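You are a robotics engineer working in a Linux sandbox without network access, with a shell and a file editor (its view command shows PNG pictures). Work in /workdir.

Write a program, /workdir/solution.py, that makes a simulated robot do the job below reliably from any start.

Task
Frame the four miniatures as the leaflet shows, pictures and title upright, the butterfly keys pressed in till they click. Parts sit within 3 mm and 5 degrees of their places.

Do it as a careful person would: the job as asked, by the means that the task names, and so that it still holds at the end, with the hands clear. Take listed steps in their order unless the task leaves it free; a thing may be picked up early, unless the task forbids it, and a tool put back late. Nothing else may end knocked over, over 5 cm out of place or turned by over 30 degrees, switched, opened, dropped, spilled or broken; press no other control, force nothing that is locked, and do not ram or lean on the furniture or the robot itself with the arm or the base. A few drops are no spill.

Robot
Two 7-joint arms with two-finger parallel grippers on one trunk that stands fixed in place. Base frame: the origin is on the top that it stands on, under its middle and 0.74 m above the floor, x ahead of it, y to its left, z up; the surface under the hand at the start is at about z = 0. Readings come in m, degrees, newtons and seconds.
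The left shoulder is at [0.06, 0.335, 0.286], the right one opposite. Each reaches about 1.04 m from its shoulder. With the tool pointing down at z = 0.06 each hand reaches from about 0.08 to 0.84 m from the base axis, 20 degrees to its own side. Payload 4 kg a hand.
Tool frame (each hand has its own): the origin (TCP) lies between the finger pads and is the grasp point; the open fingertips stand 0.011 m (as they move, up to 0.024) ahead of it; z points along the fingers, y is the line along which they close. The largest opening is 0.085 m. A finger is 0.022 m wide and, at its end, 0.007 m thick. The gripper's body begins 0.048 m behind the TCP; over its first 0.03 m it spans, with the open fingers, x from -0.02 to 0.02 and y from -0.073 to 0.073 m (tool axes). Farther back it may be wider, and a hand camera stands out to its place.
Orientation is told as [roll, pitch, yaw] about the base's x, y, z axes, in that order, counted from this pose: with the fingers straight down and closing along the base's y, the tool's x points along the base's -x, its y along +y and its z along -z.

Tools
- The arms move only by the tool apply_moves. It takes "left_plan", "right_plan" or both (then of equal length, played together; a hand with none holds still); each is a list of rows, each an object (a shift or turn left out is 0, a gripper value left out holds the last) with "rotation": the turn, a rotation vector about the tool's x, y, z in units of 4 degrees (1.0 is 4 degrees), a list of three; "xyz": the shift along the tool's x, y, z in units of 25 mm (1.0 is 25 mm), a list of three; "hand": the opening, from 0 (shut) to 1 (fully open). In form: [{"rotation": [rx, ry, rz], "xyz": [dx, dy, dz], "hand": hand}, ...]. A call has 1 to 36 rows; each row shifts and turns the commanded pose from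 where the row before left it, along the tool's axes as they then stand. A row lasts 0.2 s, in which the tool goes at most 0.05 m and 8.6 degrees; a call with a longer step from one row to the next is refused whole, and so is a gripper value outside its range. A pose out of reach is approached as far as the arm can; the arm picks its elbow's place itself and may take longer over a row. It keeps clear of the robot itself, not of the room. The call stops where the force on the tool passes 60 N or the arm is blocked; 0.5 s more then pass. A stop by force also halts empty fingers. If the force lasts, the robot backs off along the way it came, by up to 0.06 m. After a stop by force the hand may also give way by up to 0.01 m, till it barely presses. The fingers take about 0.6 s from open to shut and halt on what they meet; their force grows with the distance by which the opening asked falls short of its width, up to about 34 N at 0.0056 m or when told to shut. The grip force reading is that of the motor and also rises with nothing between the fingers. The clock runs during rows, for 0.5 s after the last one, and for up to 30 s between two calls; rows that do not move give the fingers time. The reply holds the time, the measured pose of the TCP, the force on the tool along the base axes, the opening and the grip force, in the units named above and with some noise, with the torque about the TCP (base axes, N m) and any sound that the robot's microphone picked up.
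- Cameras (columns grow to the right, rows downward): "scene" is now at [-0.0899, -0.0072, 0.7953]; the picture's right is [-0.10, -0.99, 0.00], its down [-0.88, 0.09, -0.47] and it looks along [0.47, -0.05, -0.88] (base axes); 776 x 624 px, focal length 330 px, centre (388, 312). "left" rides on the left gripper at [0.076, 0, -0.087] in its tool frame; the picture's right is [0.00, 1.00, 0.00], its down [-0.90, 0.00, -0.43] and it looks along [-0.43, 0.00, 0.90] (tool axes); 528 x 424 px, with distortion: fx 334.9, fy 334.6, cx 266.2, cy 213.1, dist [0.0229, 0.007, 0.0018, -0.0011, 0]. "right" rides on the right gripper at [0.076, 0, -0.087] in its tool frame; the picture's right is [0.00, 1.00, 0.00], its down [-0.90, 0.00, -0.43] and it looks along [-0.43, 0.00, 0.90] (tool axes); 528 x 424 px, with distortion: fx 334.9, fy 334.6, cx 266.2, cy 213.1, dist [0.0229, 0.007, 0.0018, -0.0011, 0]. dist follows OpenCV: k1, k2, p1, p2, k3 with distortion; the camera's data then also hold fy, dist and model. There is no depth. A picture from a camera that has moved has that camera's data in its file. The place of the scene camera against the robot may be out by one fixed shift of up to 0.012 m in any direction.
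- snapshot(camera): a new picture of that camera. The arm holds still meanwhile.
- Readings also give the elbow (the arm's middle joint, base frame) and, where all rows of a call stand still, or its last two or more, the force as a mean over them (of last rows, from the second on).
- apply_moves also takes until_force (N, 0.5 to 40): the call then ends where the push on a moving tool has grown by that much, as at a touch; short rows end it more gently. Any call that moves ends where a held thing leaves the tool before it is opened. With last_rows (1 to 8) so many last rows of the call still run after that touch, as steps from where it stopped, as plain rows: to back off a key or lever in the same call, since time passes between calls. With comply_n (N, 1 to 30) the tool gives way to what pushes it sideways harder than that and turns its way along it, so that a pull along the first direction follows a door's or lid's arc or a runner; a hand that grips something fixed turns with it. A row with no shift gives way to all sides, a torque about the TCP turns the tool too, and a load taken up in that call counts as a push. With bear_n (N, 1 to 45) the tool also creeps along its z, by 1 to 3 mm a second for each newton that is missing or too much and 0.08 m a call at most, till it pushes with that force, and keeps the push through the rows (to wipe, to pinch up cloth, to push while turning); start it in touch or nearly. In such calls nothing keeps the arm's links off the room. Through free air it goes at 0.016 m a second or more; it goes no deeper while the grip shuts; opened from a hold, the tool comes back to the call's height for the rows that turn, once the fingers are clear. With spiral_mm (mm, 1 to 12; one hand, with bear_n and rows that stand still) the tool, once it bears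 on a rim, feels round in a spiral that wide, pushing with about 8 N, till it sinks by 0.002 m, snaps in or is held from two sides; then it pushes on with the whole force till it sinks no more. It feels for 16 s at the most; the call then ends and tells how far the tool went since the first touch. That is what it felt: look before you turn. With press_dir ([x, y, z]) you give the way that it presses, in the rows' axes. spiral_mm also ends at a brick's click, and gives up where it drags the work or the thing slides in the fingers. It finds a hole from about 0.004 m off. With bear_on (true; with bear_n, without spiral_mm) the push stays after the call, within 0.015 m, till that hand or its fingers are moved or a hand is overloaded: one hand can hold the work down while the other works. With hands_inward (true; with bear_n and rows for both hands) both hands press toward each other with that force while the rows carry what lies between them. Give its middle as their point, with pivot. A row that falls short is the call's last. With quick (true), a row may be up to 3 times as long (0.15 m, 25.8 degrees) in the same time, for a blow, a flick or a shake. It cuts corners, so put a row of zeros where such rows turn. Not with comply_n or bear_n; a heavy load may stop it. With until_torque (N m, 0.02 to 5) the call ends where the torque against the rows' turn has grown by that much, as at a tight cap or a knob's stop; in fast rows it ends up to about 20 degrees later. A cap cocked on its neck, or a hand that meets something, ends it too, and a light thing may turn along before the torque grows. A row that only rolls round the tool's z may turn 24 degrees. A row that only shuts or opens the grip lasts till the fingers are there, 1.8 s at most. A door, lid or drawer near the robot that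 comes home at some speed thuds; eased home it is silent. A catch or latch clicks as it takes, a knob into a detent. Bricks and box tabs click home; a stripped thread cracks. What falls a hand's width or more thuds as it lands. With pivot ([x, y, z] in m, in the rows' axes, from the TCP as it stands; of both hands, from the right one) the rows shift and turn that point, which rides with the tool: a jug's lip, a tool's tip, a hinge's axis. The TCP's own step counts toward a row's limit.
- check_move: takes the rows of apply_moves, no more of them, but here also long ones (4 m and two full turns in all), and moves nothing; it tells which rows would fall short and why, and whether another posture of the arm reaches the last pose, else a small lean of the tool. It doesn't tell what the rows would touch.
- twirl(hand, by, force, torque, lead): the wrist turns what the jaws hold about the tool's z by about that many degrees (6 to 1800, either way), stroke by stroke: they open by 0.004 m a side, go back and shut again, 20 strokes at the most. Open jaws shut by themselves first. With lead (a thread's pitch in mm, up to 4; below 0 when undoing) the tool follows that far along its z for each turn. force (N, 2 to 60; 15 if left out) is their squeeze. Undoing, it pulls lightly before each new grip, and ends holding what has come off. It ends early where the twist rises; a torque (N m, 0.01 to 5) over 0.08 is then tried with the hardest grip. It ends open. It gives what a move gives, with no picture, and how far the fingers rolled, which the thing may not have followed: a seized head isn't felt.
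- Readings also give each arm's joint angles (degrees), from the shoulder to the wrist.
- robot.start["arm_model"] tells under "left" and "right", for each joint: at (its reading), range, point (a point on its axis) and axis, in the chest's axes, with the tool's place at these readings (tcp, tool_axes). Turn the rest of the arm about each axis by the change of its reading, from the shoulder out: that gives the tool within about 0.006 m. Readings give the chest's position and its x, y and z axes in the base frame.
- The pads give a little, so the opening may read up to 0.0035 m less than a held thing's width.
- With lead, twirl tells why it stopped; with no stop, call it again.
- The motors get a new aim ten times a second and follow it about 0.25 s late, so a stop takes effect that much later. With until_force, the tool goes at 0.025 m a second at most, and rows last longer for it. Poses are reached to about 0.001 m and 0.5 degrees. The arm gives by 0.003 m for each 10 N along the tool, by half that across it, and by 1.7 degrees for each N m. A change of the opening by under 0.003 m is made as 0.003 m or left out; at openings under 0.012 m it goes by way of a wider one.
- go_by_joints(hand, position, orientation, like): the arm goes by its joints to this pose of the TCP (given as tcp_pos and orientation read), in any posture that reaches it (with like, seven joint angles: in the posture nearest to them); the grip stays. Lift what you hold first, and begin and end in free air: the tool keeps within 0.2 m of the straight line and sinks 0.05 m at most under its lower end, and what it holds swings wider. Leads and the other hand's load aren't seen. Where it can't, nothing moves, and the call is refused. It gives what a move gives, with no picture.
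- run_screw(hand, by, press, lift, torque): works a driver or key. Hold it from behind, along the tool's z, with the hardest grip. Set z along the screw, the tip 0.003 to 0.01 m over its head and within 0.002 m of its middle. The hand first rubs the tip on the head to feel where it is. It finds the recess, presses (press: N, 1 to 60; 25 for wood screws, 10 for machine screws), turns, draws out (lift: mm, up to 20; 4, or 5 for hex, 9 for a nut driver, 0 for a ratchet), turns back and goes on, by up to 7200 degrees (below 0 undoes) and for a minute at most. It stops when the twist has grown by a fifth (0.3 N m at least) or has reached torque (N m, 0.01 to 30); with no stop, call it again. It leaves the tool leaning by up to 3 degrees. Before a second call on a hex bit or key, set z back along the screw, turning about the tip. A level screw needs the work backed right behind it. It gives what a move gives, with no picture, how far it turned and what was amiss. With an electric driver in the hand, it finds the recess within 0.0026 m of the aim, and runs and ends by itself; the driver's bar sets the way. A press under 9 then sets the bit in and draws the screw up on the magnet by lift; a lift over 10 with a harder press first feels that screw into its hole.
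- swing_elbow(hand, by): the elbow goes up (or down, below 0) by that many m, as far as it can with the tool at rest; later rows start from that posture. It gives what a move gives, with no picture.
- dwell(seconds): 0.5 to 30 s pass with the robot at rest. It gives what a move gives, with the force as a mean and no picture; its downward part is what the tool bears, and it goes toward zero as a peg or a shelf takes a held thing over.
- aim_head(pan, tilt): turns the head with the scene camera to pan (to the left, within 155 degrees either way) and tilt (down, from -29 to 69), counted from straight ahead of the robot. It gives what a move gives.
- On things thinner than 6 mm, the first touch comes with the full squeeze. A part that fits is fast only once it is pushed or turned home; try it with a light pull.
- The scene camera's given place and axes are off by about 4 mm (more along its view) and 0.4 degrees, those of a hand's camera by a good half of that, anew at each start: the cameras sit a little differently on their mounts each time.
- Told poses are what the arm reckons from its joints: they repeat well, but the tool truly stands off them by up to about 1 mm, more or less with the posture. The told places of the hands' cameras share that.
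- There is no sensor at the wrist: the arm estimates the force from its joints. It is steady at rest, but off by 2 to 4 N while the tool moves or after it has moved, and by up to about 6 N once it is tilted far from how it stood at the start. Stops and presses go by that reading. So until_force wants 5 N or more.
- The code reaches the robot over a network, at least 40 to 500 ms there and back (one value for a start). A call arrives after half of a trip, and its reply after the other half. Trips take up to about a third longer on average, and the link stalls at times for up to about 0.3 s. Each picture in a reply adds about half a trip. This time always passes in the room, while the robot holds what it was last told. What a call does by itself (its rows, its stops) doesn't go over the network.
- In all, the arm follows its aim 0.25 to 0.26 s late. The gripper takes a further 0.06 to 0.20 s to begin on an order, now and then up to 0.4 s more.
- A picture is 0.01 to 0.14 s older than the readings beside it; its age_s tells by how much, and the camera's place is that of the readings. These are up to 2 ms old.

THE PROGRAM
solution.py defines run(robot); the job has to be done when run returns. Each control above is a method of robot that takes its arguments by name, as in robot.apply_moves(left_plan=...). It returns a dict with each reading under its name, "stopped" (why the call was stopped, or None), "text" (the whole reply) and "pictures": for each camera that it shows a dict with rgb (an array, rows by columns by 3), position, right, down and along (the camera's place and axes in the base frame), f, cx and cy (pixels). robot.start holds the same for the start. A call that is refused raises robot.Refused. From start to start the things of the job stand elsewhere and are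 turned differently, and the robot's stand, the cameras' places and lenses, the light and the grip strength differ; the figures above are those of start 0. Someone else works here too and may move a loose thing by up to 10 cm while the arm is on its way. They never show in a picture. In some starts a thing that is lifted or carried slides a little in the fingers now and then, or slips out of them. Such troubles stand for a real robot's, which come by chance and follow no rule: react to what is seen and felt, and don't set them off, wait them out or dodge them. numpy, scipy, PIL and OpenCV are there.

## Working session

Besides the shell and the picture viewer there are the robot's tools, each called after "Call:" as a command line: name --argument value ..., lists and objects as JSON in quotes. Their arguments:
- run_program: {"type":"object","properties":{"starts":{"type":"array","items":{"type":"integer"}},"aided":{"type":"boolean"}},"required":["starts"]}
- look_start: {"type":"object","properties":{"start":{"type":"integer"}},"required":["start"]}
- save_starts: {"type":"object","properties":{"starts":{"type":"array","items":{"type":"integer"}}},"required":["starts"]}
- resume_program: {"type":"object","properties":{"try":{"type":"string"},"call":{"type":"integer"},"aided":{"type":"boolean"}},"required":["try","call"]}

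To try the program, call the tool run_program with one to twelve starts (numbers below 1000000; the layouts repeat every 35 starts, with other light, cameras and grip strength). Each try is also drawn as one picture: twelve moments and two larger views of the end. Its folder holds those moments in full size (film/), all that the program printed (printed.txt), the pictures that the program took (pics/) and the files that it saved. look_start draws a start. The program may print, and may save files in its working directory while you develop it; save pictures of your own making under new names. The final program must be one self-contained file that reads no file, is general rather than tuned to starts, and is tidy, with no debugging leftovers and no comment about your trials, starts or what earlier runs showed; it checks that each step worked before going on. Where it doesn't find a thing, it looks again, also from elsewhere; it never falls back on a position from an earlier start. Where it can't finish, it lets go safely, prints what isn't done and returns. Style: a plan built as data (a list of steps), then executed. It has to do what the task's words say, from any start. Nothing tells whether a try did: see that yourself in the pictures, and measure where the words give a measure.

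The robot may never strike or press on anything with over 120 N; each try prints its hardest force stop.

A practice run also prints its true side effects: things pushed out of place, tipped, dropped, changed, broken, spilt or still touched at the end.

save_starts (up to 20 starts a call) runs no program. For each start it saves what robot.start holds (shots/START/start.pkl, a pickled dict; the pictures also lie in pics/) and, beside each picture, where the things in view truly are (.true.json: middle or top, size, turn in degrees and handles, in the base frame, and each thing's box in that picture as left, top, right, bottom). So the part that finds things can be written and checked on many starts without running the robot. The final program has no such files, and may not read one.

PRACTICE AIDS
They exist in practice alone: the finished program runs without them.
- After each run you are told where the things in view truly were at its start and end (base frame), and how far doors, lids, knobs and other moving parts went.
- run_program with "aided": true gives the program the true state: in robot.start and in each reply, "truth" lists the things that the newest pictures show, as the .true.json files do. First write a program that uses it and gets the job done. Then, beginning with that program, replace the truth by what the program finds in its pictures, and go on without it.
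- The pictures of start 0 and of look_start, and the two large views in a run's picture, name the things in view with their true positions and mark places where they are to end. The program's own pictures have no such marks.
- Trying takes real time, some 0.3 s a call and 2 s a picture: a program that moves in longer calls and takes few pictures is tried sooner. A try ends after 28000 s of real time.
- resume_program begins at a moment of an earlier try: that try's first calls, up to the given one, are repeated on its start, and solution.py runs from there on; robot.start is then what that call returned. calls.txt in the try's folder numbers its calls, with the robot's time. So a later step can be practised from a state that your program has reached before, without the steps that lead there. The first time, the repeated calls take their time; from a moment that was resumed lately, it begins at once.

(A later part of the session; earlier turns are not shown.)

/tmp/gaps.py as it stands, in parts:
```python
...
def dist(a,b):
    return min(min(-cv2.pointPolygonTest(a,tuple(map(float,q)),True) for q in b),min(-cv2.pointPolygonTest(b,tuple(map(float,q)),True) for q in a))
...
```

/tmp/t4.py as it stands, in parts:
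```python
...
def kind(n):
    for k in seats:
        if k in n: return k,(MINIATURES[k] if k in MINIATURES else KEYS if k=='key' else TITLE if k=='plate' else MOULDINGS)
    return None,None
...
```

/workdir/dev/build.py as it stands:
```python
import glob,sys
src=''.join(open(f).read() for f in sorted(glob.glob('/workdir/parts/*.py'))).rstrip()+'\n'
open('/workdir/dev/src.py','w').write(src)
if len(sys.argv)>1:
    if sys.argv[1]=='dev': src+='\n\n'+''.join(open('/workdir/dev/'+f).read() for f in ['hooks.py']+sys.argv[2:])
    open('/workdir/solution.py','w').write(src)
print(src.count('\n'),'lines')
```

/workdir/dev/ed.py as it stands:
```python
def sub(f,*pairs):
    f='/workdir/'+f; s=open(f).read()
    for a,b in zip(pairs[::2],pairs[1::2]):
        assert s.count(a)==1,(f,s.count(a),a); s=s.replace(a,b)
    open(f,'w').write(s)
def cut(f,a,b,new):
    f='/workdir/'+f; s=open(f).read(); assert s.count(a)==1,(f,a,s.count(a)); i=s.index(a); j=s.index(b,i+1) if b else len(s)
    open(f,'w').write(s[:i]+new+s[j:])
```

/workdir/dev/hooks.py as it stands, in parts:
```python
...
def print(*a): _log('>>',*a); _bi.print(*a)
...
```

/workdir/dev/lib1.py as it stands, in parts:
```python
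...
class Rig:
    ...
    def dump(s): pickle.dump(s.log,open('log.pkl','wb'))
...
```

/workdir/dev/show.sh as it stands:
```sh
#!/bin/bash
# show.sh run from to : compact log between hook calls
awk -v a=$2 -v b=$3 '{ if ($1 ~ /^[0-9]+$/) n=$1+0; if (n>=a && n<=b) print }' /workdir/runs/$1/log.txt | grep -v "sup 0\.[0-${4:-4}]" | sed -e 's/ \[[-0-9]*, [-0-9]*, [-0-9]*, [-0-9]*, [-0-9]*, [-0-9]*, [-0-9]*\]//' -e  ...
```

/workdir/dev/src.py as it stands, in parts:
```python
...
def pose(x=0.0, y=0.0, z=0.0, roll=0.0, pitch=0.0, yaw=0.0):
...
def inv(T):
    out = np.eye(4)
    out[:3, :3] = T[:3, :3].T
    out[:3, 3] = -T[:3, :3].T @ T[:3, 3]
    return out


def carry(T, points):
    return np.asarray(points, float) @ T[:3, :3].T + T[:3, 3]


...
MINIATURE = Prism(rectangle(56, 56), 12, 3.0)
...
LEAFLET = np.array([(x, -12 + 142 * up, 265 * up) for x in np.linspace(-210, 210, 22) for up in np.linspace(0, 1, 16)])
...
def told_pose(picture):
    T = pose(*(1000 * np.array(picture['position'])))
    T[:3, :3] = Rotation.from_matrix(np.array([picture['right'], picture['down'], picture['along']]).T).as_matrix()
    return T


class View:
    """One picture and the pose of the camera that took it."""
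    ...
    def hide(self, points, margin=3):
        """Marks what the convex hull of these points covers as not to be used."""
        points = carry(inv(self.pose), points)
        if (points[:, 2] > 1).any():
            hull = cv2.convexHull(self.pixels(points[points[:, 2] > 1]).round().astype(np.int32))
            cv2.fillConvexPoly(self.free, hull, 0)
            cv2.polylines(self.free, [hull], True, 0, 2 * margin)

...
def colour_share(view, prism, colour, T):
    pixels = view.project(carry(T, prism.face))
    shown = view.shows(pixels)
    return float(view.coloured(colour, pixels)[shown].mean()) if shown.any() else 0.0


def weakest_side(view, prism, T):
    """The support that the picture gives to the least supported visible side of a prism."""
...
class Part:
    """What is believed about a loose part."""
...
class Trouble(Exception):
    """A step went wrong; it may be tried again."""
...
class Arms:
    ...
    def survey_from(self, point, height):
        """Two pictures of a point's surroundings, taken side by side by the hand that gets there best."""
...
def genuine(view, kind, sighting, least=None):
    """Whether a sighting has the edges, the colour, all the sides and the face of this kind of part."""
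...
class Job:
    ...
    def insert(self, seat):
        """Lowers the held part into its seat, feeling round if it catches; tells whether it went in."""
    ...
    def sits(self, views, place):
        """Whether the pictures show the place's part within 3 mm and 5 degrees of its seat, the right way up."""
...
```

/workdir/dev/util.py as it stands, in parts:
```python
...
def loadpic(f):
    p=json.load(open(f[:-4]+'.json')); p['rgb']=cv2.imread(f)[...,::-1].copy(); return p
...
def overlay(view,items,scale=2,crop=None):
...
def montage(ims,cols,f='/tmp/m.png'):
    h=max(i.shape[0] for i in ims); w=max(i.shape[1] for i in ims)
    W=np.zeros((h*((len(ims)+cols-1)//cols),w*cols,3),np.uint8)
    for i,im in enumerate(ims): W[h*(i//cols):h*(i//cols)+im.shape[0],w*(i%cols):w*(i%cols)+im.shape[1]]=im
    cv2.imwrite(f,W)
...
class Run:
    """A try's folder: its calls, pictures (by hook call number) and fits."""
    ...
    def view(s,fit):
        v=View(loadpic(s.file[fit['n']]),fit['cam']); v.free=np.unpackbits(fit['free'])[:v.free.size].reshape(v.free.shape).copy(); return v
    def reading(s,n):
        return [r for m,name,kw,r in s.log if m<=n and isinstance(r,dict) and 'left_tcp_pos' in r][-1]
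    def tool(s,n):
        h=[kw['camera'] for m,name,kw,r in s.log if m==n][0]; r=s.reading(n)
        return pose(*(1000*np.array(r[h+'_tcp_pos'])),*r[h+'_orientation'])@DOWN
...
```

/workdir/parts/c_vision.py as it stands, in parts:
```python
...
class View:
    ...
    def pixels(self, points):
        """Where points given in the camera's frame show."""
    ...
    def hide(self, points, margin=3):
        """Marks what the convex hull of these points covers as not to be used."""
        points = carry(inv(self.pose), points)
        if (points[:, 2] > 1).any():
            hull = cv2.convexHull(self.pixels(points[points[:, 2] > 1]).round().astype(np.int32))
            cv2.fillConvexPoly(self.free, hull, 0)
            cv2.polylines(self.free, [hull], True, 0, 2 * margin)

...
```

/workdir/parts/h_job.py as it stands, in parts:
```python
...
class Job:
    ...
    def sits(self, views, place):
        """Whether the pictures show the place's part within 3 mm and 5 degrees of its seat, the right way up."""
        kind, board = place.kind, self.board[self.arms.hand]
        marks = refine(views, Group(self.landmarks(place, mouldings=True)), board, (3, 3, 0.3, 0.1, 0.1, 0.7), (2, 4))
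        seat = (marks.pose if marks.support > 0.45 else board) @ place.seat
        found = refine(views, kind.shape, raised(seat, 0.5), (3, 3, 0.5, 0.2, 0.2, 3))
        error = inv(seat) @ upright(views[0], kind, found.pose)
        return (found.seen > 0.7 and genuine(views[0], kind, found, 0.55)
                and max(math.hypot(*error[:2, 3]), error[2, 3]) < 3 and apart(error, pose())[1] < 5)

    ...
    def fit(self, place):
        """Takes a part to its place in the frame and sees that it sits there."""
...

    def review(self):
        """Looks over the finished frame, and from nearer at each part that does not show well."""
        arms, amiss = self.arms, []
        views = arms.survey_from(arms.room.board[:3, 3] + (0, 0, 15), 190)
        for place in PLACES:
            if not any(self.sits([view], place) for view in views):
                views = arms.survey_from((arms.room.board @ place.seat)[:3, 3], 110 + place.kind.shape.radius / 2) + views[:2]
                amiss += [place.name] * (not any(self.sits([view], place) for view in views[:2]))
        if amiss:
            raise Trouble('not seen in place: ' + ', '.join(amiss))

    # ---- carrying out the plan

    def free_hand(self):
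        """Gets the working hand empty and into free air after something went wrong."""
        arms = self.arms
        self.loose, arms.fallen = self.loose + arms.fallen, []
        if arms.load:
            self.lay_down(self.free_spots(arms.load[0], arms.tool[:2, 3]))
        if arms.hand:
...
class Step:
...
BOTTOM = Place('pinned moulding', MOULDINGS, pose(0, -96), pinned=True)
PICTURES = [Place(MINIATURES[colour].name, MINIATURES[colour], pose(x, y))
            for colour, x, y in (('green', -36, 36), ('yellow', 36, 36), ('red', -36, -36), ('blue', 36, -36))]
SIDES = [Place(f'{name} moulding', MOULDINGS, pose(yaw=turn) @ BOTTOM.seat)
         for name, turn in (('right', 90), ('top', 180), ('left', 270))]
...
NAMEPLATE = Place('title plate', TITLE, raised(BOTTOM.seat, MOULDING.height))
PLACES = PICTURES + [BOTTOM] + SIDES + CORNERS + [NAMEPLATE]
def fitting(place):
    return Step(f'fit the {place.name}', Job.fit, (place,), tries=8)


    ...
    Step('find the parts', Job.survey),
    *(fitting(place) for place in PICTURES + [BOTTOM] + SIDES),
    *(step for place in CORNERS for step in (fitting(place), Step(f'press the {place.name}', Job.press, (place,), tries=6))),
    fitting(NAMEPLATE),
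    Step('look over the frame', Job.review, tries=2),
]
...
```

```bash
cd /workdir; bash dev/show.sh 019_start80 1 60 4 | cut -c1-190 | head -120
```

```text
1 snapshot scene
 fit find_frame BOARD [338.98,-72.59,0,0,0,-90.07] d [0.59,0.98,0,0,0,-0.07] sup 0.88 seen 1.00
2 go_by l t 5.1 [440.4,546.7,325.3] [3.5,-5.1,123.8] F [1.1,-0.1,0.5] w 85.2 0.1 
3 go_by l t 9.2 [192.7,696.5,370.1] [-0.1,0.2,-110.2] F [1.8,0.3,0.7] w 85.2 0.1 
4 go_by r t 17.2 [193.6,-696.2,369.9] [0.2,0,109.9] F [0.3,-1.6,0.0] w 85.2 0.1 
5 go_by l t 20.7 [506.8,407.4,288.1] [-4.0,0.3,-144.6] F [0.4,2.8,0.7] w 85.2 0.0 
6 go_by l t 23.5 [363.2,-72.7,189.6] [-0.1,0.2,179.9] F [2.1,1.5,1.2] w 85.2 0.0 
7 snapshot left
8 go_by l t 33.0 [314.1,-72.4,190.1] [-0.2,-0.1,0.2] F [0.2,-0.5,0.9] w 85.2 0.1 
9 snapshot left
 fit solve_camera group [346.61,-70.35,13.1,-0.15,0,-89.88] d [-0.24,-0.38,-1.9,-0.15,0,0.2] sup 0.90 seen 1.00
 fit solve_camera group [342.41,-68.19,13.27,0.14,0.01,-89.93] d [1.6,1.43,-1.73,0.14,0.01,0.14] sup 0.96 seen 1.00
10 go_by l t 37.0 [497.8,390.4,288.0] [-0.2,-4.1,125.7] F [0.2,-0.2,-0.5] w 85.2 0.1 
11 go_by l t 41.4 [194.3,696.2,370.2] [0.2,0,-110.2] F [0.5,-1.1,0.9] w 85.2 0.0 
12 go_by r t 44.5 [446.4,-448.5,287.4] [4.6,-1.0,143.2] F [0.1,-1.5,-0.5] w 85.2 0.1 
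13 go_by r t 47.3 [369.4,-69.0,189.8] [0.2,-0.1,-179.9] F [-0.9,-1.2,-0.4] w 85.2 0.1 
14 snapshot right
15 go_by r t 56.8 [319.1,-69.5,189.9] [0.2,-0.1,0.0] F [0.8,0.3,-1.3] w 85.2 0.0 
16 snapshot right
 fit solve_camera group [348.08,-67.73,19.29,0.26,0.21,-90.13] d [0.48,1.56,4.29,0.26,0.21,-0.21] sup 0.89 seen 1.00
 fit solve_camera group [341.2,-72.1,19.55,-0.12,-0.25,-90.13] d [0.83,-1.32,4.55,-0.12,-0.25,-0.21] sup 0.92 seen 1.00
17 go_by r t 60.9 [437.8,-432.0,287.6] [-1.2,-4.2,-127.1] F [-0.5,-1.3,0.1] w 85.2 0.1 
18 go_by r t 64.8 [192.7,-696.7,370.1] [-0.1,-0.2,110.2] F [1.0,-0.1,0.0] w 85.2 0.1 
19 snapshot scene
 fit list_parts MOULDING [224.4,169.29,0,0,0,-9.07] d [1.59,-1.24,0,0,0,-1.07] sup 0.95 seen 1.00
 fit list_parts MOULDING [334.64,-387.03,0,0,0,0.06] d [0.64,0.23,0,0,0,0.06] sup 0.95 seen 1.00
 fit list_parts MOULDING [339.31,292.09,0,0,0,-0.65] d [2.31,1.35,0,0,0,-0.65] sup 0.94 seen 1.00
 fit list_parts MOULDING [289.47,-445.98,0,0,0,-172.7] d [-3.62,-0.79,0,0,0,-0.7] sup 0.66 seen 0.99
 fit list_parts MINIATURE [514.0,-30.91,0,0,0,33.17] d [-0.32,-0.57,0,0,0,3.17] sup 0.86 seen 1.00
 fit list_parts MINIATURE [256.99,-251.89,0,0,0,12.2] d [1.04,0.19,0,0,0,2.2] sup 0.99 seen 1.00
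 fit list_parts MINIATURE [552.29,-407.65,0,0,0,78.02] d [0.48,0.8,0,0,0,-1.98] sup 0.95 seen 1.00
 fit list_parts MINIATURE [464.84,119.09,0,0,0,8.16] d [-1.25,-0.44,0,0,0,-1.84] sup 0.97 seen 1.00
 fit list_parts PLATE [453.96,-269.13,0,0,0,95.6] d [2.12,-0.19,0,0,0,-0.4] sup 0.92 seen 1.00
 fit list_parts KEY [160.51,249.29,0,0,0,9.26] d [-1.49,-1.45,0,0,0,9.26] sup 0.98 seen 1.00
 fit list_parts KEY [386.65,91.57,0,0,0,97.84] d [-1.17,-0.65,0,0,0,7.84] sup 0.96 seen 1.00
 fit list_parts KEY [427.66,239.07,0,0,0,127.7] d [0.46,0.13,0,0,0,7.7] sup 0.97 seen 1.00
 fit list_parts KEY [285.13,367.68,0,0,0,19.53] d [1.45,0.25,0,0,0,-10.47] sup 0.99 seen 1.00
20 go_by l t 72.2 [382.8,639.5,319.5] [-2.7,0.3,-119.4] F [0.8,2.2,-0.1] w 85.2 0.1 
21 go_by l t 73.6 [469.0,569.9,346.3] [-3.8,0.7,-124.4] F [-0.5,1.3,-1.3] w 85.2 0.2 
22 go_by l t 75.1 [536.5,475.4,252.5] [-4.7,1.7,-129.4] F [0.5,1.5,0.1] w 85.2 0.1 
23 go_by l t 78.3 [513.4,-30.9,119.7] [0,0,-146.7] F [2.8,2.1,1.4] w 85.2 0.0 
24 snapshot left
25 go_by l t 82.1 [538.4,476.8,253.3] [-4.1,1.4,-129.3] F [1.9,-1.3,0.4] w 85.2 0.0 
26 go_by l t 84.3 [470.9,570.0,345.2] [-3.5,0.7,-124.4] F [0.9,1.6,-0.5] w 85.2 0.1 
27 go_by l t 85.7 [384.8,640.3,319.5] [-2.1,0,-119.3] F [1.9,-0.1,-0.6] w 85.2 0.1 
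28 go_by l t 87.6 [193.3,696.1,370.0] [0,0.2,-109.9] F [1.5,-0.2,-0.3] w 85.2 0.1 
29 snapshot scene
 fit list_parts MINIATURE [513.83,-30.86,0,0,0,32.77] d [-0.44,-0.43,0,0,0,2.77] sup 0.89 seen 1.00
30 go_by l t 91.2 [381.8,639.5,320.3] [-2.9,0.4,-119.4] F [0.2,1.2,-0.6] w 85.2 0.1 
31 go_by l t 92.5 [468.1,570.1,346.8] [-4.0,1.0,-124.3] F [-1.3,0.5,-0.1] w 85.2 0.0 
32 go_by l t 94.7 [535.4,476.2,253.0] [-5.0,1.8,-129.4] F [0.5,0.9,0.8] w 85.2 0.0 
33 go_by l t 97.9 [513.5,-31.1,119.0] [-0.1,-0.2,-147.3] F [1.4,2.3,-0.1] w 85.2 0.0 
34 snapshot left
35 go_by l t 102.3 [539.3,476.7,252.6] [-4.4,1.6,-129.6] F [-0.9,-0.1,0.9] w 85.2 0.0 
36 go_by l t 103.7 [470.0,571.1,346.1] [-3.4,0.8,-124.4] F [1.1,1.5,-0.3] w 85.2 0.1 
37 go_by l t 105.1 [384.8,640.3,319.9] [-2.2,0.1,-119.5] F [1.3,0,1.3] w 85.2 0.1 
38 go_by l t 107.0 [192.8,696.6,370.4] [-0.1,0.2,-110.1] F [1.3,-0.3,-1.5] w 85.2 0.1 
39 go_by r t 107.8 [193.4,-696.4,370.1] [-0.1,-0.2,110.3] F [0.7,-0.5,0.2] w 85.2 0.1 
40 snapshot right
41 go_by r t 108.9 [193.4,-696.4,370.0] [-0.1,-0.2,110.3] F [0.9,-0.5,0.1] w 85.2 0.0 
42 go_by l t 109.7 [193.6,696.5,370.2] [-0.1,0.1,-110.1] F [1.3,-0.4,-1.3] w 85.2 0.2 
43 snapshot left
44 go_by l t 112.8 [380.7,643.8,324.6] [-0.7,0.7,-150.8] F [1.6,2.1,-0.2] w 85.2 0.0 
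45 go_by l t 114.1 [465.9,577.1,353.0] [-1.3,1.0,-171.2] F [0,0.9,-0.7] w 85.2 0.0 
46 go_by l t 115.5 [534.5,488.1,261.8] [-1.2,1.1,168.8] F [-0.9,0.9,0.8] w 85.2 0.0 
47 go_by l t 118.5 [539.5,-7.6,138.3] [0.2,9.9,90.3] F [0.2,1.4,0.2] w 85.2 0.0 
48 snapshot left
49 apply l t 119.7 [489.0,-8.0,138.5] [-0.1,9.9,89.9] F [0.9,0.3,0.0] w 85.2 0.0 
50 snapshot left
 fit sits group [344.21,-70.15,15.04,0.01,-0.01,-89.93] d [0.89,-0.31,0.04,0.01,-0.01,-0.01] sup 0.92 seen 0.32
 fit sits MINIATURE [382.31,-34.76,15.23,0.02,-0.02,-89.78] d [0.65,2.14,-0.32,0.01,-0.01,0.15] sup 0.55 seen 0.79
 fit lying MINIATURE [513.3,-31.16,0.01,0,0,33.3] d [-0.08,0.88,0.01,0,0,1.3] sup 0.83 seen 1.00
 fit resting MINIATURE [513.91,-31.75,2.55,-0.66,-0.08,33.44] d [0.12,0.05,2.55,-0.66,-0.08,1.44] sup 0.99 seen 1.00
 fit resting MINIATURE [513.48,-31.51,1.41,-1.29,0.71,33.52] d [-0.23,0.45,-1.14,-0.63,0.78,0.09] sup 0.93 seen 1.00
51 go_by l t 129.2 [513.6,-31.2,119.3] [0.1,-0.1,-146.8] F [-2.1,1.5,0.1] w 85.2 0.1 
52 snapshot left
53 go_by l t 131.2 [427.4,-44.5,138.4] [-0.1,10.0,-179.8] F [0.4,1.7,-0.6] w 85.2 0.1 
54 snapshot left
55 apply l t 132.3 [427.4,-94.3,137.8] [-0.3,10.0,-179.9] F [0.3,1.8,0.8] w 85.2 0.0 
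56 snapshot left
 fit sits group [344.52,-69.63,15.11,0,0.01,-89.88] d [0.37,0,0.11,0,0.01,0.04] sup 0.88 seen 0.75
 fit sits MINIATURE [384.43,-33.6,15.87,-0.13,0.01,-89.91] d [0.06,3.98,0.24,-0.13,0,-0.03] sup 0.72 seen 0.87
 fit lying MINIATURE [513.6,-30.67,0.01,0,0,33.8] d [-0.03,0.71,0.01,0,0,1.8] sup 0.81 seen 0.99
 fit resting MINIATURE [513.23,-30.92,2.03,-0.89,-0.03,33.51] d [-0.47,0.69,2.03,-0.89,-0.03,1.51] sup 0.99 seen 0.99
 fit resting MINIATURE [513.48,-30.91,1.74,-1.3,-0.86,33.39] d [0.21,-0.12,-0.29,-0.41,-0.83,-0.13] sup 0.96 seen 0.97
57 go_by l t 135.1 [513.5,-30.6,119.8] [-0.1,0.1,-146.1] F [0.9,0.1,0.2] w 85.2 0.1 
58 snapshot left
59 go_by l t 137.8 [587.2,-44.3,138.4] [0.2,9.9,-179.8] F [-1.2,0.8,-0.9] w 85.2 0.1 
60 snapshot left
```

```bash
cd /workdir && grep -n ">>" runs/019_start73/log.txt; cat > /tmp/track.py <<'EOF'
import sys; sys.path.insert(0,'/workdir/dev')
from util import *
R=Run(sys.argv[1]); last=None
for n,nm,kw,r in R.log:
    if isinstance(r,dict):
        ts=[(t['centre'],t['yaw'],t['tilt']) for t in r.get('truth',[]) if sys.argv[2] in t['name']]
        if ts and ts!=last: print(n,ts); last=ts
EOF
python3 /tmp/track.py 019_start73 green;  python3 /tmp/track.py 019_start73 plate
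```

```text
50:>> fit the green miniature: the green miniature slipped out of the fingers
96:>> fit the red miniature: the red miniature slipped out of the fingers
135:>> fit the red miniature: the red miniature slipped out of the fingers
407:>> fit the bottom right key: the butterfly key slipped out of the fingers
499:>> fit the title plate: the title plate slipped out of the fingers
569:>> fit the title plate: the title plate slipped out of the fingers
683:>> look over the frame: not seen in place: green miniature
732:>> look over the frame: not seen in place: green miniature
737:>> Not done: look over the frame
0 [([0.51, 0.181, 0.006], 91.0, 0)]
27 [([0.51, 0.181, 0.066], 91.0, 0)]
28 [([0.405, 0.162, 0.025], -71.0, 0)]
44 [([0.406, 0.162, 0.025], -71.0, 0)]
111 [([0.405, 0.162, 0.025], -71.0, 0)]
126 [([0.406, 0.162, 0.025], -71.0, 0)]
174 [([0.406, 0.162, 0.026], -72.0, 9)]
175 [([0.386, 0.161, 0.025], -74.0, 6)]
180 [([0.386, 0.16, 0.025], -75.0, 6)]
235 [([0.387, 0.16, 0.025], -74.0, 6)]
0 [([0.611, -0.21, 0.005], 1.0, 0)]
330 [([0.611, -0.209, 0.005], 1.0, 0)]
331 [([0.611, -0.21, 0.065], 1.0, 0)]
343 [([0.49, -0.051, 0.005], -50.0, 180)]
344 [([0.49, -0.051, 0.065], -50.0, 180)]
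345 [([0.443, -0.032, 0.078], -30.0, 150)]
346 [([0.429, -0.013, 0.076], -6.0, 127)]
347 [([0.484, -0.068, 0.07], 0.0, 110)]
348 [([0.484, -0.069, 0.04], 0.0, 110)]
349 [([0.484, -0.068, 0.01], 0.0, 110)]
350 [([0.484, -0.071, 0.009], 0.0, 90)]
361 [([0.484, -0.072, 0.069], 0.0, 90)]
362 [([0.429, -0.066, 0.08], 7.0, 71)]
363 [([0.416, -0.044, 0.074], 12.0, 49)]
364 [([0.425, -0.081, 0.005], 38.0, 0)]
376 [([0.425, -0.081, 0.065], 38.0, 0)]
377 [([0.279, 0.095, 0.069], -90.0, 0)]
379 [([0.25, 0.129, 0.069], -90.0, 0)]
380 [([0.249, 0.13, 0.042], -90.0, 0)]
381 [([0.25, 0.129, 0.042], -90.0, 0)]
382 [([0.249, 0.129, 0.042], -90.0, 0)]
```

```bash
cd /workdir && bash dev/show.sh 019_start73 26 36 3 | cut -c1-190; cat > /tmp/v.py <<'EOF'
import sys; sys.path.insert(0,'/workdir/dev')
from util import *
ims=[]
R=Run('019_start80')
for n in (24,52):
    r=R.reading(n); tool=R.tool(n)
    f=[f for f in R.fits if f['n']==50][0]
    camtool=inv(R.tool(50))@f['cams'][-1] if f['ns'][-1]==50 else None
    v=View(loadpic(R.file[n]),told_pose(loadpic(R.file[n])))
    v.hide(carry(pose(603,-70,yaw=-91),LEAFLET))
    ims.append(overlay(v,[],1))
R=Run('019_start73')
for f in R.fits:
    if f['who']=='sits' and f['shape']=='MINIATURE' and f['n']<40:
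        v=R.view(f); ims.append(overlay(v,[(MINIATURE,f['pose'],(0,0,255))],1)); print(f['n'],colour_share(v,MINIATURE,'green',f['pose']),weakest_side(v,MINIATURE,f['pose']))
montage(ims,2)
EOF
python3 /tmp/v.py
```

```text
26 apply l t 84.9 [510.1,181.7,24.3] [-0.1,-0.2,-179.4] F [1.0,0.5,2.0] w 56.0 34.1 
27 apply l t 86.7 [509.9,182.1,84.3] [-0.1,0,-179.5] F [0.5,-1.2,-2.2] w 56.0 34.1 
28 go_by l t 94.0 [400.1,166.8,93.7] [-0.2,0.1,25.2] F [1.2,-0.5,-0.1] w 0.0 21.6 stopped (left hand): the held thing left the tool; the commanded pose is now the measure
>> fit the green miniature: the green miniature slipped out of the fingers
29 apply l t 95.8 [399.6,166.7,94.0] [-0.3,0,25.3] F [1.9,-1.3,-0.8] w 85.2 0.1 
30 go_by l t 97.7 [482.8,172.0,138.1] [0,9.9,45.0] F [2.0,-2.0,0.4] w 85.2 0.1 
31 snapshot left
32 apply l t 99.2 [446.9,207.5,137.9] [-0.1,9.8,44.9] F [1.3,-1.6,-1.5] w 85.2 0.0 
33 snapshot left
 fit sits group [344.17,131.25,15.14,-0.01,0.04,-90.08] d [0.01,-0.58,0.14,-0.01,0.04,0.03] sup 0.87 seen 0.44
 fit sits MINIATURE [380.48,166.37,15.2,0.02,0.04,-90.12] d [0.83,0.26,-0.45,0.03,0,-0.05] sup 0.75 seen 1.00
 fit resting MINIATURE [406.08,163.5,3.86,-4.45,-1.43,18.6] d [0.55,-1.34,3.86,-4.45,-1.43,2.6] sup 0.70 seen 1.00
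 fit resting MINIATURE [405.08,162.92,17.11,-2.16,1.3,18.46] d [-0.8,-1.26,13.22,2.29,2.73,0.07] sup 0.73 seen 1.00
 fit resting MINIATURE [405.0,163.41,20.82,0.89,0.5,18.55] d [1.14,-2.65,8.82,0.89,0.5,2.55] sup 0.98 seen 1.00
 fit resting MINIATURE [404.6,163.62,19.88,0.1,0.95,18.57] d [-0.3,0.31,-0.94,-0.79,0.45,0.02] sup 0.88 seen 1.00
 fit resting MINIATURE [405.01,163.41,20.83,0.89,0.48,18.55] d [-0.91,1.06,-5.17,0.89,0.48,2.55] sup 0.98 seen 1.00
 fit resting MINIATURE [404.6,163.62,19.88,0.09,0.95,18.57] d [-0.31,0.31,-0.95,-0.79,0.47,0.02] sup 0.88 seen 1.00
34 go_by l t 107.4 [243.0,-53.4,119.6] [0.3,0,90.6] F [2.0,-1.0,0.6] w 85.2 0.1 
35 snapshot left
 fit lying MINIATURE [238.85,-55.69,0.01,0,0,-0.05] d [-0.02,0.05,0.01,0,0,-0.05] sup 0.93 seen 1.00
36 apply l t 109.5 [238.6,-55.0,50.2] [0,0,89.9] F [0.2,0.1,-0.5] w 69.2 0.0 
33 0.4954717402559122 0.34149284767353505
```

View /tmp/m.png

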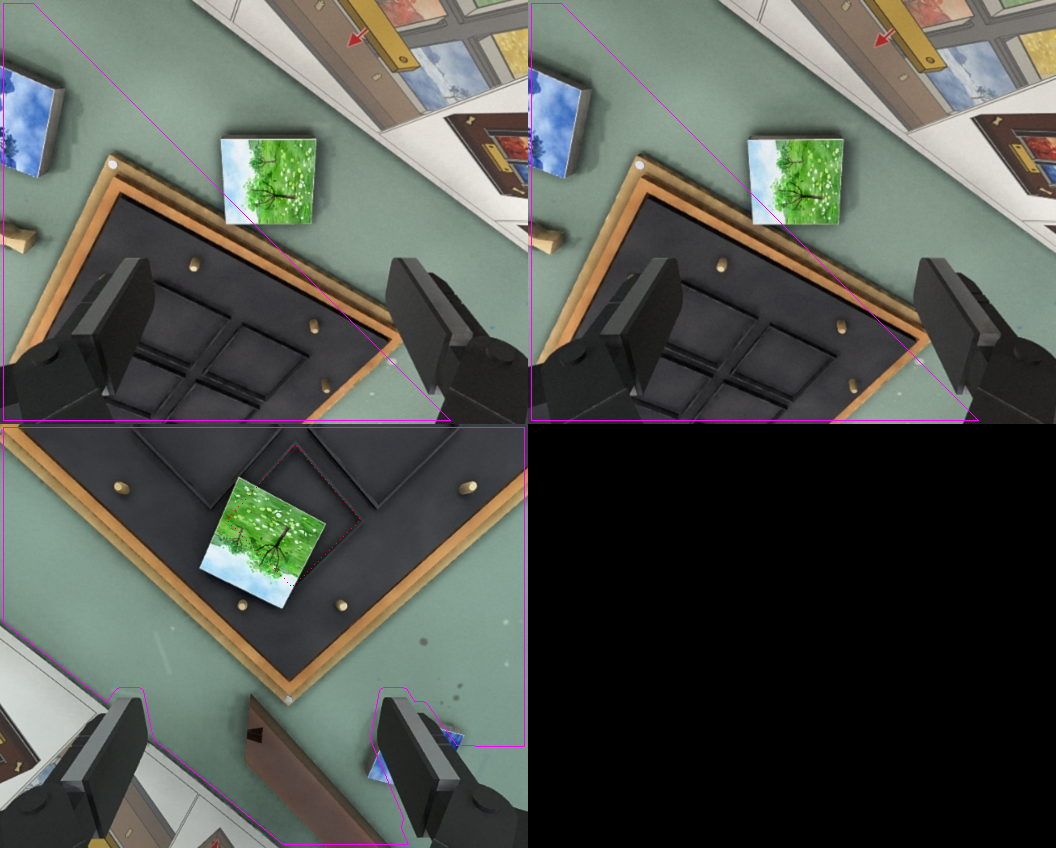

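```bash
cd /workdir && cat > /tmp/e.py <<'EOF'
import sys; sys.path.insert(0,'/workdir/dev')
from ed import *
sub('parts/c_vision.py','''        if (points[:, 2] > 1).any():
            hull = cv2.convexHull(self.pixels(points[points[:, 2] > 1]).round().astype(np.int32))
''','''        ahead = points[abs(points[:, :2]).max(axis=1) < 3 * points[:, 2]]
        if len(ahead):
            hull = cv2.convexHull(self.pixels(ahead).round().astype(np.int32))
''')
EOF
python3 /tmp/e.py; python3 dev/build.py; cat > /tmp/sits.py <<'EOF'
import sys; sys.path.insert(0,'/workdir/dev')
from util import *
rows=[]
for d in sorted(glob.glob('/workdir/runs/019_*')+glob.glob('/workdir/runs/015_*')):
    name=os.path.basename(d); R=Run(name); L={n:r for n,nm,kw,r in R.log}; cache={}
    for f in R.fits:
        if f['who']=='sits' and isinstance(f['shape'],str) and f['seen']>0.7 and f['support']>0.4 and (name!='019_start80' or f['n']<70):
            shape=getattr(S,f['shape']); word={'MINIATURE':'miniature','MOULDING':'moulding','KEY':'key','PLATE':'plate'}[f['shape']]
            ts=[t for t in L[f['n']].get('truth',[]) if word in t['name']]
            t=min(ts,key=lambda t:math.dist(np.array(t['centre'][:2])*1000,f['guess'][:2,3]),default=None)
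            off=math.dist(np.array(t['centre'][:2])*1000,f['guess'][:2,3]) if t else 999
            key=(f['n'],len(f['ns']))
            if key not in cache:
                cache={key:View(loadpic(R.file[f['ns'][0]]),f['cams'][0]) if len(f['ns'])>1 else R.view(f)}
            v=cache[key]
            col={'MOULDING':'dark wood','KEY':'pale wood','PLATE':'brass'}.get(f['shape']) or (t['name'].split()[0] if t else 'green')
            rows.append((name,f['n'],f['shape'],col,off,f['support'],colour_share(v,shape,col,f['pose']),colour_share(v,shape,'black',f['pose']),weakest_side(v,shape,f['pose'])))
pickle.dump(rows,open('/tmp/sits.pkl','wb'))
for key in sorted({r[2:4] for r in rows}):
    for good in (1,0):
        a=np.array([r[5:] for r in rows if r[2:4]==key and (r[4]<3)==good])
        if len(a): print(key,'seated' if good else 'NOT',len(a),'sup',np.percentile(a[:,0],[0,5,50,100]),'col',np.percentile(a[:,1],[0,5,50,100]),'black',np.percentile(a[:,2],[0,50,95,100]),'weak',np.percentile(a[:,3],[0,5,50,100]))
EOF
timeout 550 python3 /tmp/sits.py
```

```text
1655 lines
('KEY', 'pale wood') seated 148 sup [0.8  0.83 0.89 0.98] col [0.87 1.   1.   1.  ] black [0. 0. 0. 0.] weak [0.61 0.7  0.83 0.98]
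('KEY', 'pale wood') NOT 2 sup [0.59 0.6  0.65 0.7 ] col [0. 0. 0. 0.] black [0.04 0.07 0.1  0.11] weak [0.33 0.34 0.37 0.41]
('MINIATURE', 'blue') seated 40 sup [0.55 0.67 0.87 0.95] col [0.7  0.75 0.83 0.88] black [0.   0.   0.   0.01] weak [0.18 0.3  0.83 0.96]
('MINIATURE', 'green') seated 35 sup [0.58 0.69 0.9  0.95] col [0.65 0.66 0.66 0.68] black [0. 0. 0. 0.] weak [0.33 0.45 0.84 0.96]
('MINIATURE', 'green') NOT 13 sup [0.49 0.5  0.53 0.75] col [0.   0.   0.58 0.61] black [0.12 0.15 1.   1.  ] weak [0.09 0.1  0.13 0.68]
('MINIATURE', 'red') seated 38 sup [0.72 0.74 0.9  0.94] col [0.67 0.67 0.7  0.72] black [0. 0. 0. 0.] weak [0.48 0.54 0.87 0.96]
('MINIATURE', 'yellow') seated 38 sup [0.62 0.81 0.95 0.97] col [0.51 0.51 0.54 0.56] black [0. 0. 0. 0.] weak [0.3  0.69 0.94 0.98]
('MINIATURE', 'yellow') NOT 8 sup [0.45 0.46 0.49 0.61] col [0.24 0.24 0.37 0.45] black [0.16 0.29 0.41 0.42] weak [0.08 0.1  0.16 0.33]
('MOULDING', 'dark wood') seated 148 sup [0.71 0.78 0.88 0.95] col [0.55 0.62 1.   1.  ] black [0.   0.03 0.21 0.45] weak [0.3  0.44 0.7  0.88]
('PLATE', 'brass') seated 37 sup [0.72 0.82 0.94 0.99] col [0.4  0.79 0.98 1.  ] black [0. 0. 0. 0.] weak [0.7  0.74 0.91 0.99]
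```

```bash
cd /workdir && cat > /tmp/e.py <<'EOF'
import sys; sys.path.insert(0,'/workdir/dev')
from ed import *
f='parts/h_job.py'
sub(f,'''        return (found.seen > 0.7 and genuine(views[0], kind, found, 0.55)
''','''        pocket_shows = kind.shape is MINIATURE and colour_share(views[0], MINIATURE, 'black', found.pose) > 0.06
        return (found.seen > 0.7 and genuine(views[0], kind, found, 0.55) and not pocket_shows
''')
cut(f,'    def review(self):','    # ---- carrying out','''    def review(self, *places):
        """Looks over these places, from nearer where one does not show well; fits anew what has come loose."""
        arms, amiss = self.arms, []
        for place in places:
            if place not in self.filled:
                self.fit(place)
        views = arms.survey_from(arms.room.board[:3, 3] + (0, 0, 15), 190)
        for place in places:
            seat = arms.room.board @ place.seat
            if not any(self.sits([view], place) for view in views):
                views = arms.survey_from(seat[:3, 3], 110 + place.kind.shape.radius / 2) + views[:2]
                if not any(self.sits([view], place) for view in views[:2]):
                    amiss.append(place)
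        for place in amiss:
            if place in PICTURES + [NAMEPLATE]:
                self.filled.remove(place)
                self.loose.append(Part(place.kind, arms.room.board @ place.seat, lost=True))
        if amiss:
            raise Trouble('not seen in place: ' + ', '.join(place.name for place in amiss))

''')
sub(f,'''    *(fitting(place) for place in PICTURES + [BOTTOM] + SIDES),
''','''    *(fitting(place) for place in PICTURES + [BOTTOM] + SIDES),
''','''    Step('look over the frame', Job.review, tries=2),''','''    Step('look over the frame', Job.review, tuple(PLACES), tries=6),''')
sub(f,'''        for place in places:
            seat = arms.room.board @ place.seat
            if not any(self.sits([view], place) for view in views):
                views = arms.survey_from(seat[:3, 3], 110 + place.kind.shape.radius / 2) + views[:2]
''','''        for place in places:
            if not any(self.sits([view], place) for view in views):
                views = arms.survey_from((arms.room.board @ place.seat)[:3, 3], 110 + place.kind.shape.radius / 2) + views[:2]
''')
EOF
python3 /tmp/e.py; grep -n -B14 -A6 "no free way" runs/019_start72/log.txt | cut -c1-200; grep -n -B6 -A3 "no longer" runs/019_start79/log.txt | cut -c1-200
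```

```text
87-     fit sits MINIATURE [380.98, -106.03, 16.4, 0.15, 0.01, -89.89] d [0.31, -0.21, 0.81, 0.13, -0.01, 0.02] sup 0.96 seen 1.00
88-54 go_by l  t 146.2 [532.1, 412.5, 260.4] [-0.7, -4.8, 125.3] F [-0.4, 0.5, 1.5] w 84.9 0.1 [-7, 26, 0, 81, 4, 74, 61]  
89-55 go_by l  t 147.8 [476.8, 525.1, 352.7] [-1.5, -3.1, 156.5] F [1.2, -0.9, -1.6] w 84.9 0.0 [-23, 21, 0, 72, 3, 88, 46]  
90-56 go_by l  t 149.5 [394.7, 612.6, 323.0] [-1.7, -1.8, -171.8] F [0.0, -2.1, 1.4] w 84.9 0.0 [-38, 18, 1, 82, 2, 81, 30]  
91-57 go_by l  t 151.9 [192.9, 696.4, 369.9] [0.2, -0.1, -110.2] F [0.7, -0.6, -0.3] w 84.9 0.0 [-68, 10, 3, 83, -1, 86, 1]  
92-58 go_by r  t 155.7 [677.5, -366.5, 119.3] [0.1, -0.1, 132.6] F [1.0, -0.2, -0.7] w 84.9 0.1 [-13, 54, -23, 60, 20, 70, -55]  
93-59 snapshot right
94-     fit lying MINIATURE [680.95, -372.75, -0.0, 0.0, -0.0, 43.96] d [0.02, 0.06, -0.0, 0.0, -0.0, 3.96] sup 0.88 seen 1.00
95-60 apply r  t 157.8 [681.5, -372.5, 50.5] [0.1, 0.0, 134.0] F [0.3, 0.2, 0.2] w 68.8 0.1 [-13, 59, -21, 63, 21, 62, -54]  
96-61 snapshot right
97-     fit check_before_grip MINIATURE [680.72, -373.09, -0.01, 0.0, 0.0, -46.22] d [0.08, -0.4, -0.01, 0.0, 0.0, -0.18] sup 0.86 seen 1.00
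98-62 apply r {'until_force': 8.0} t 160.8 [680.7, -373.0, 24.2] [0.1, 0.1, 134.0] F [1.3, -1.5, 0.2] w 68.8 0.1 [-14, 61, -22, 64, 22, 59, -55]  
99-63 apply r  t 162.6 [680.9, -373.0, 24.6] [0.0, 0.1, 134.0] F [1.4, -1.8, 0.3] w 56.1 30.4 [-14, 61, -22, 64, 22, 59, -55]  
100-64 apply r  t 164.3 [680.4, -372.9, 84.6] [0.0, 0.1, 134.0] F [0.3, -0.3, -1.7] w 56.1 30.9 [-14, 56, -23, 62, 21, 66, -54]  
101:>> fit the red miniature: there is no free way for the arm
102-65 go_by r  t 172.7 [484.8, -430.2, 84.8] [0.2, 0.0, -90.0] F [0.7, -0.5, 0.1] w 56.1 30.9 [-35, 38, -32, 105, 28, 44, 78]  
103-66 apply r  t 173.6 [484.9, -429.8, 54.5] [0.1, 0.1, -90.1] F [-1.4, -0.4, -1.0] w 56.1 30.9 [-33, 42, -30, 107, 31, 40, 75]  
104-67 apply r {'until_force': 6} t 176.9 [485.2, -430.2, 24.2] [0.1, 0.1, -90.0] F [0.1, 0.4, 0.1] w 56.1 30.7 [-32, 45, -27, 108, 33, 36, 74] stopped in row 13 (right hand): touch 
105-68 apply r  t 178.2 [485.3, -430.2, 24.1] [0.1, 0.1, -90.1] F [0.3, -0.2, -0.5] w 60.8 0.0 [-32, 45, -27, 108, 33, 36, 74]  
106-69 apply r  t 179.5 [485.1, -429.5, 60.0] [0.2, 0.1, -90.0] F [0.5, -2.2, -1.2] w 60.8 0.1 [-34, 41, -30, 106, 30, 40, 76]  
107-70 apply r  t 180.6 [484.9, -429.8, 80.0] [0.1, 0.0, -90.1] F [0.3, -0.8, -1.0] w 60.8 0.1 [-35, 39, -32, 106, 29, 43, 77]  
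122-79 snapshot left
123-     fit inspect MOULDING [268.17, -369.08, -0.01, 0.0, 0.0, 2.35] d [-1.27, -0.31, -0.01, 0.0, 0.0, -0.08] sup 0.93 seen 0.67
124-     fit lying MINIATURE [275.72, -254.06, -0.0, 0.0, 0.0, 59.55] d [-0.43, 0.02, -0.0, 0.0, 0.0, 3.55] sup 0.87 seen 1.00
125-80 apply l  t 199.2 [275.8, -253.8, 50.5] [0.1, 0.1, -30.4] F [-2.6, 1.8, 1.3] w 68.8 0.0 [59, 59, -25, 63, 24, 62, 127]  
126-81 snapshot left
127-     fit check_before_grip MINIATURE [277.25, -254.04, -0.0, 0.0, 0.0, 61.14] d [0.8, -1.31, -0.0, -0.0, -0.0, 1.59] sup 0.13 seen 1.00
128:>> fit the red miniature: the red miniature is no longer where it was
129-82 apply l  t 200.9 [275.9, -253.9, 78.7] [0.0, 0.0, -30.4] F [0.1, 1.0, -0.5] w 68.8 0.0 [59, 57, -25, 62, 23, 66, 127]  
130-83 apply l  t 202.6 [275.9, -253.8, 78.2] [0.0, 0.1, -30.4] F [0.0, 0.7, -0.4] w 84.7 0.1 [59, 57, -25, 62, 23, 66, 127]  
131-84 go_by l  t 212.5 [275.7, -254.2, 119.4] [0.2, 0.0, 149.5] F [-1.4, 0.9, 0.0] w 84.7 0.1 [60, 54, -24, 59, 20, 70, -51]  
```

```bash
cd /workdir && cat > /tmp/e.py <<'EOF'
import sys; sys.path.insert(0,'/workdir/dev')
from ed import *
f='parts/h_job.py'
sub(f,'''    def review(self, *places):
        """Looks over these places, from nearer where one does not show well; fits anew what has come loose."""
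        arms, amiss = self.arms, []
        for place in places:
''','''    def review(self):
        """Looks over the frame, from nearer where a part does not show well; what has come loose is fitted anew."""
        arms, amiss = self.arms, []
        for place in PLACES:
''','''        for place in places:
            if not any(self.sits''','''        for place in PLACES:
            if not any(self.sits''','Job.review, tuple(PLACES), tries=6','Job.review, tries=6')
EOF
python3 /tmp/e.py; python3 dev/build.py dev && python3 dev/smoke.py | grep -v " top$" | head -5; sed -n '/def review/,/carrying out/p' parts/h_job.py
```

```text
1720 lines
158 {'resting', 'lying', 'right_face', 'held_pose'}
     fit held moulding [298.33, -58.6, 61.39, 0.19, -0.16, -90.01] d [2.68, -0.07, -1.59, -0.01, -0.06, -0.11] sup 0.78 seen 0.58
butterfly key 13 left cost 21 [ 176. -150.    5.   70.    0.  -90.] 0.3s
butterfly key 13 left cost 18 [440. 216.   5.  70.   0.   0.] 0.0s
butterfly key 12.4 left cost 16 [ 164. -270.    6.   70.    0.   90.] 0.5s
    def review(self):
        """Looks over the frame, from nearer where a part does not show well; what has come loose is fitted anew."""
        arms, amiss = self.arms, []
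        for place in PLACES:
            if place not in self.filled:
                self.fit(place)
        views = arms.survey_from(arms.room.board[:3, 3] + (0, 0, 15), 190)
        for place in PLACES:
            if not any(self.sits([view], place) for view in views):
                views = arms.survey_from((arms.room.board @ place.seat)[:3, 3], 110 + place.kind.shape.radius / 2) + views[:2]
                if not any(self.sits([view], place) for view in views[:2]):
                    amiss.append(place)
        for place in amiss:
            if place in PICTURES + [NAMEPLATE]:
                self.filled.remove(place)
                self.loose.append(Part(place.kind, arms.room.board @ place.seat, lost=True))
        if amiss:
            raise Trouble('not seen in place: ' + ', '.join(place.name for place in amiss))

    # ---- carrying out the plan
```

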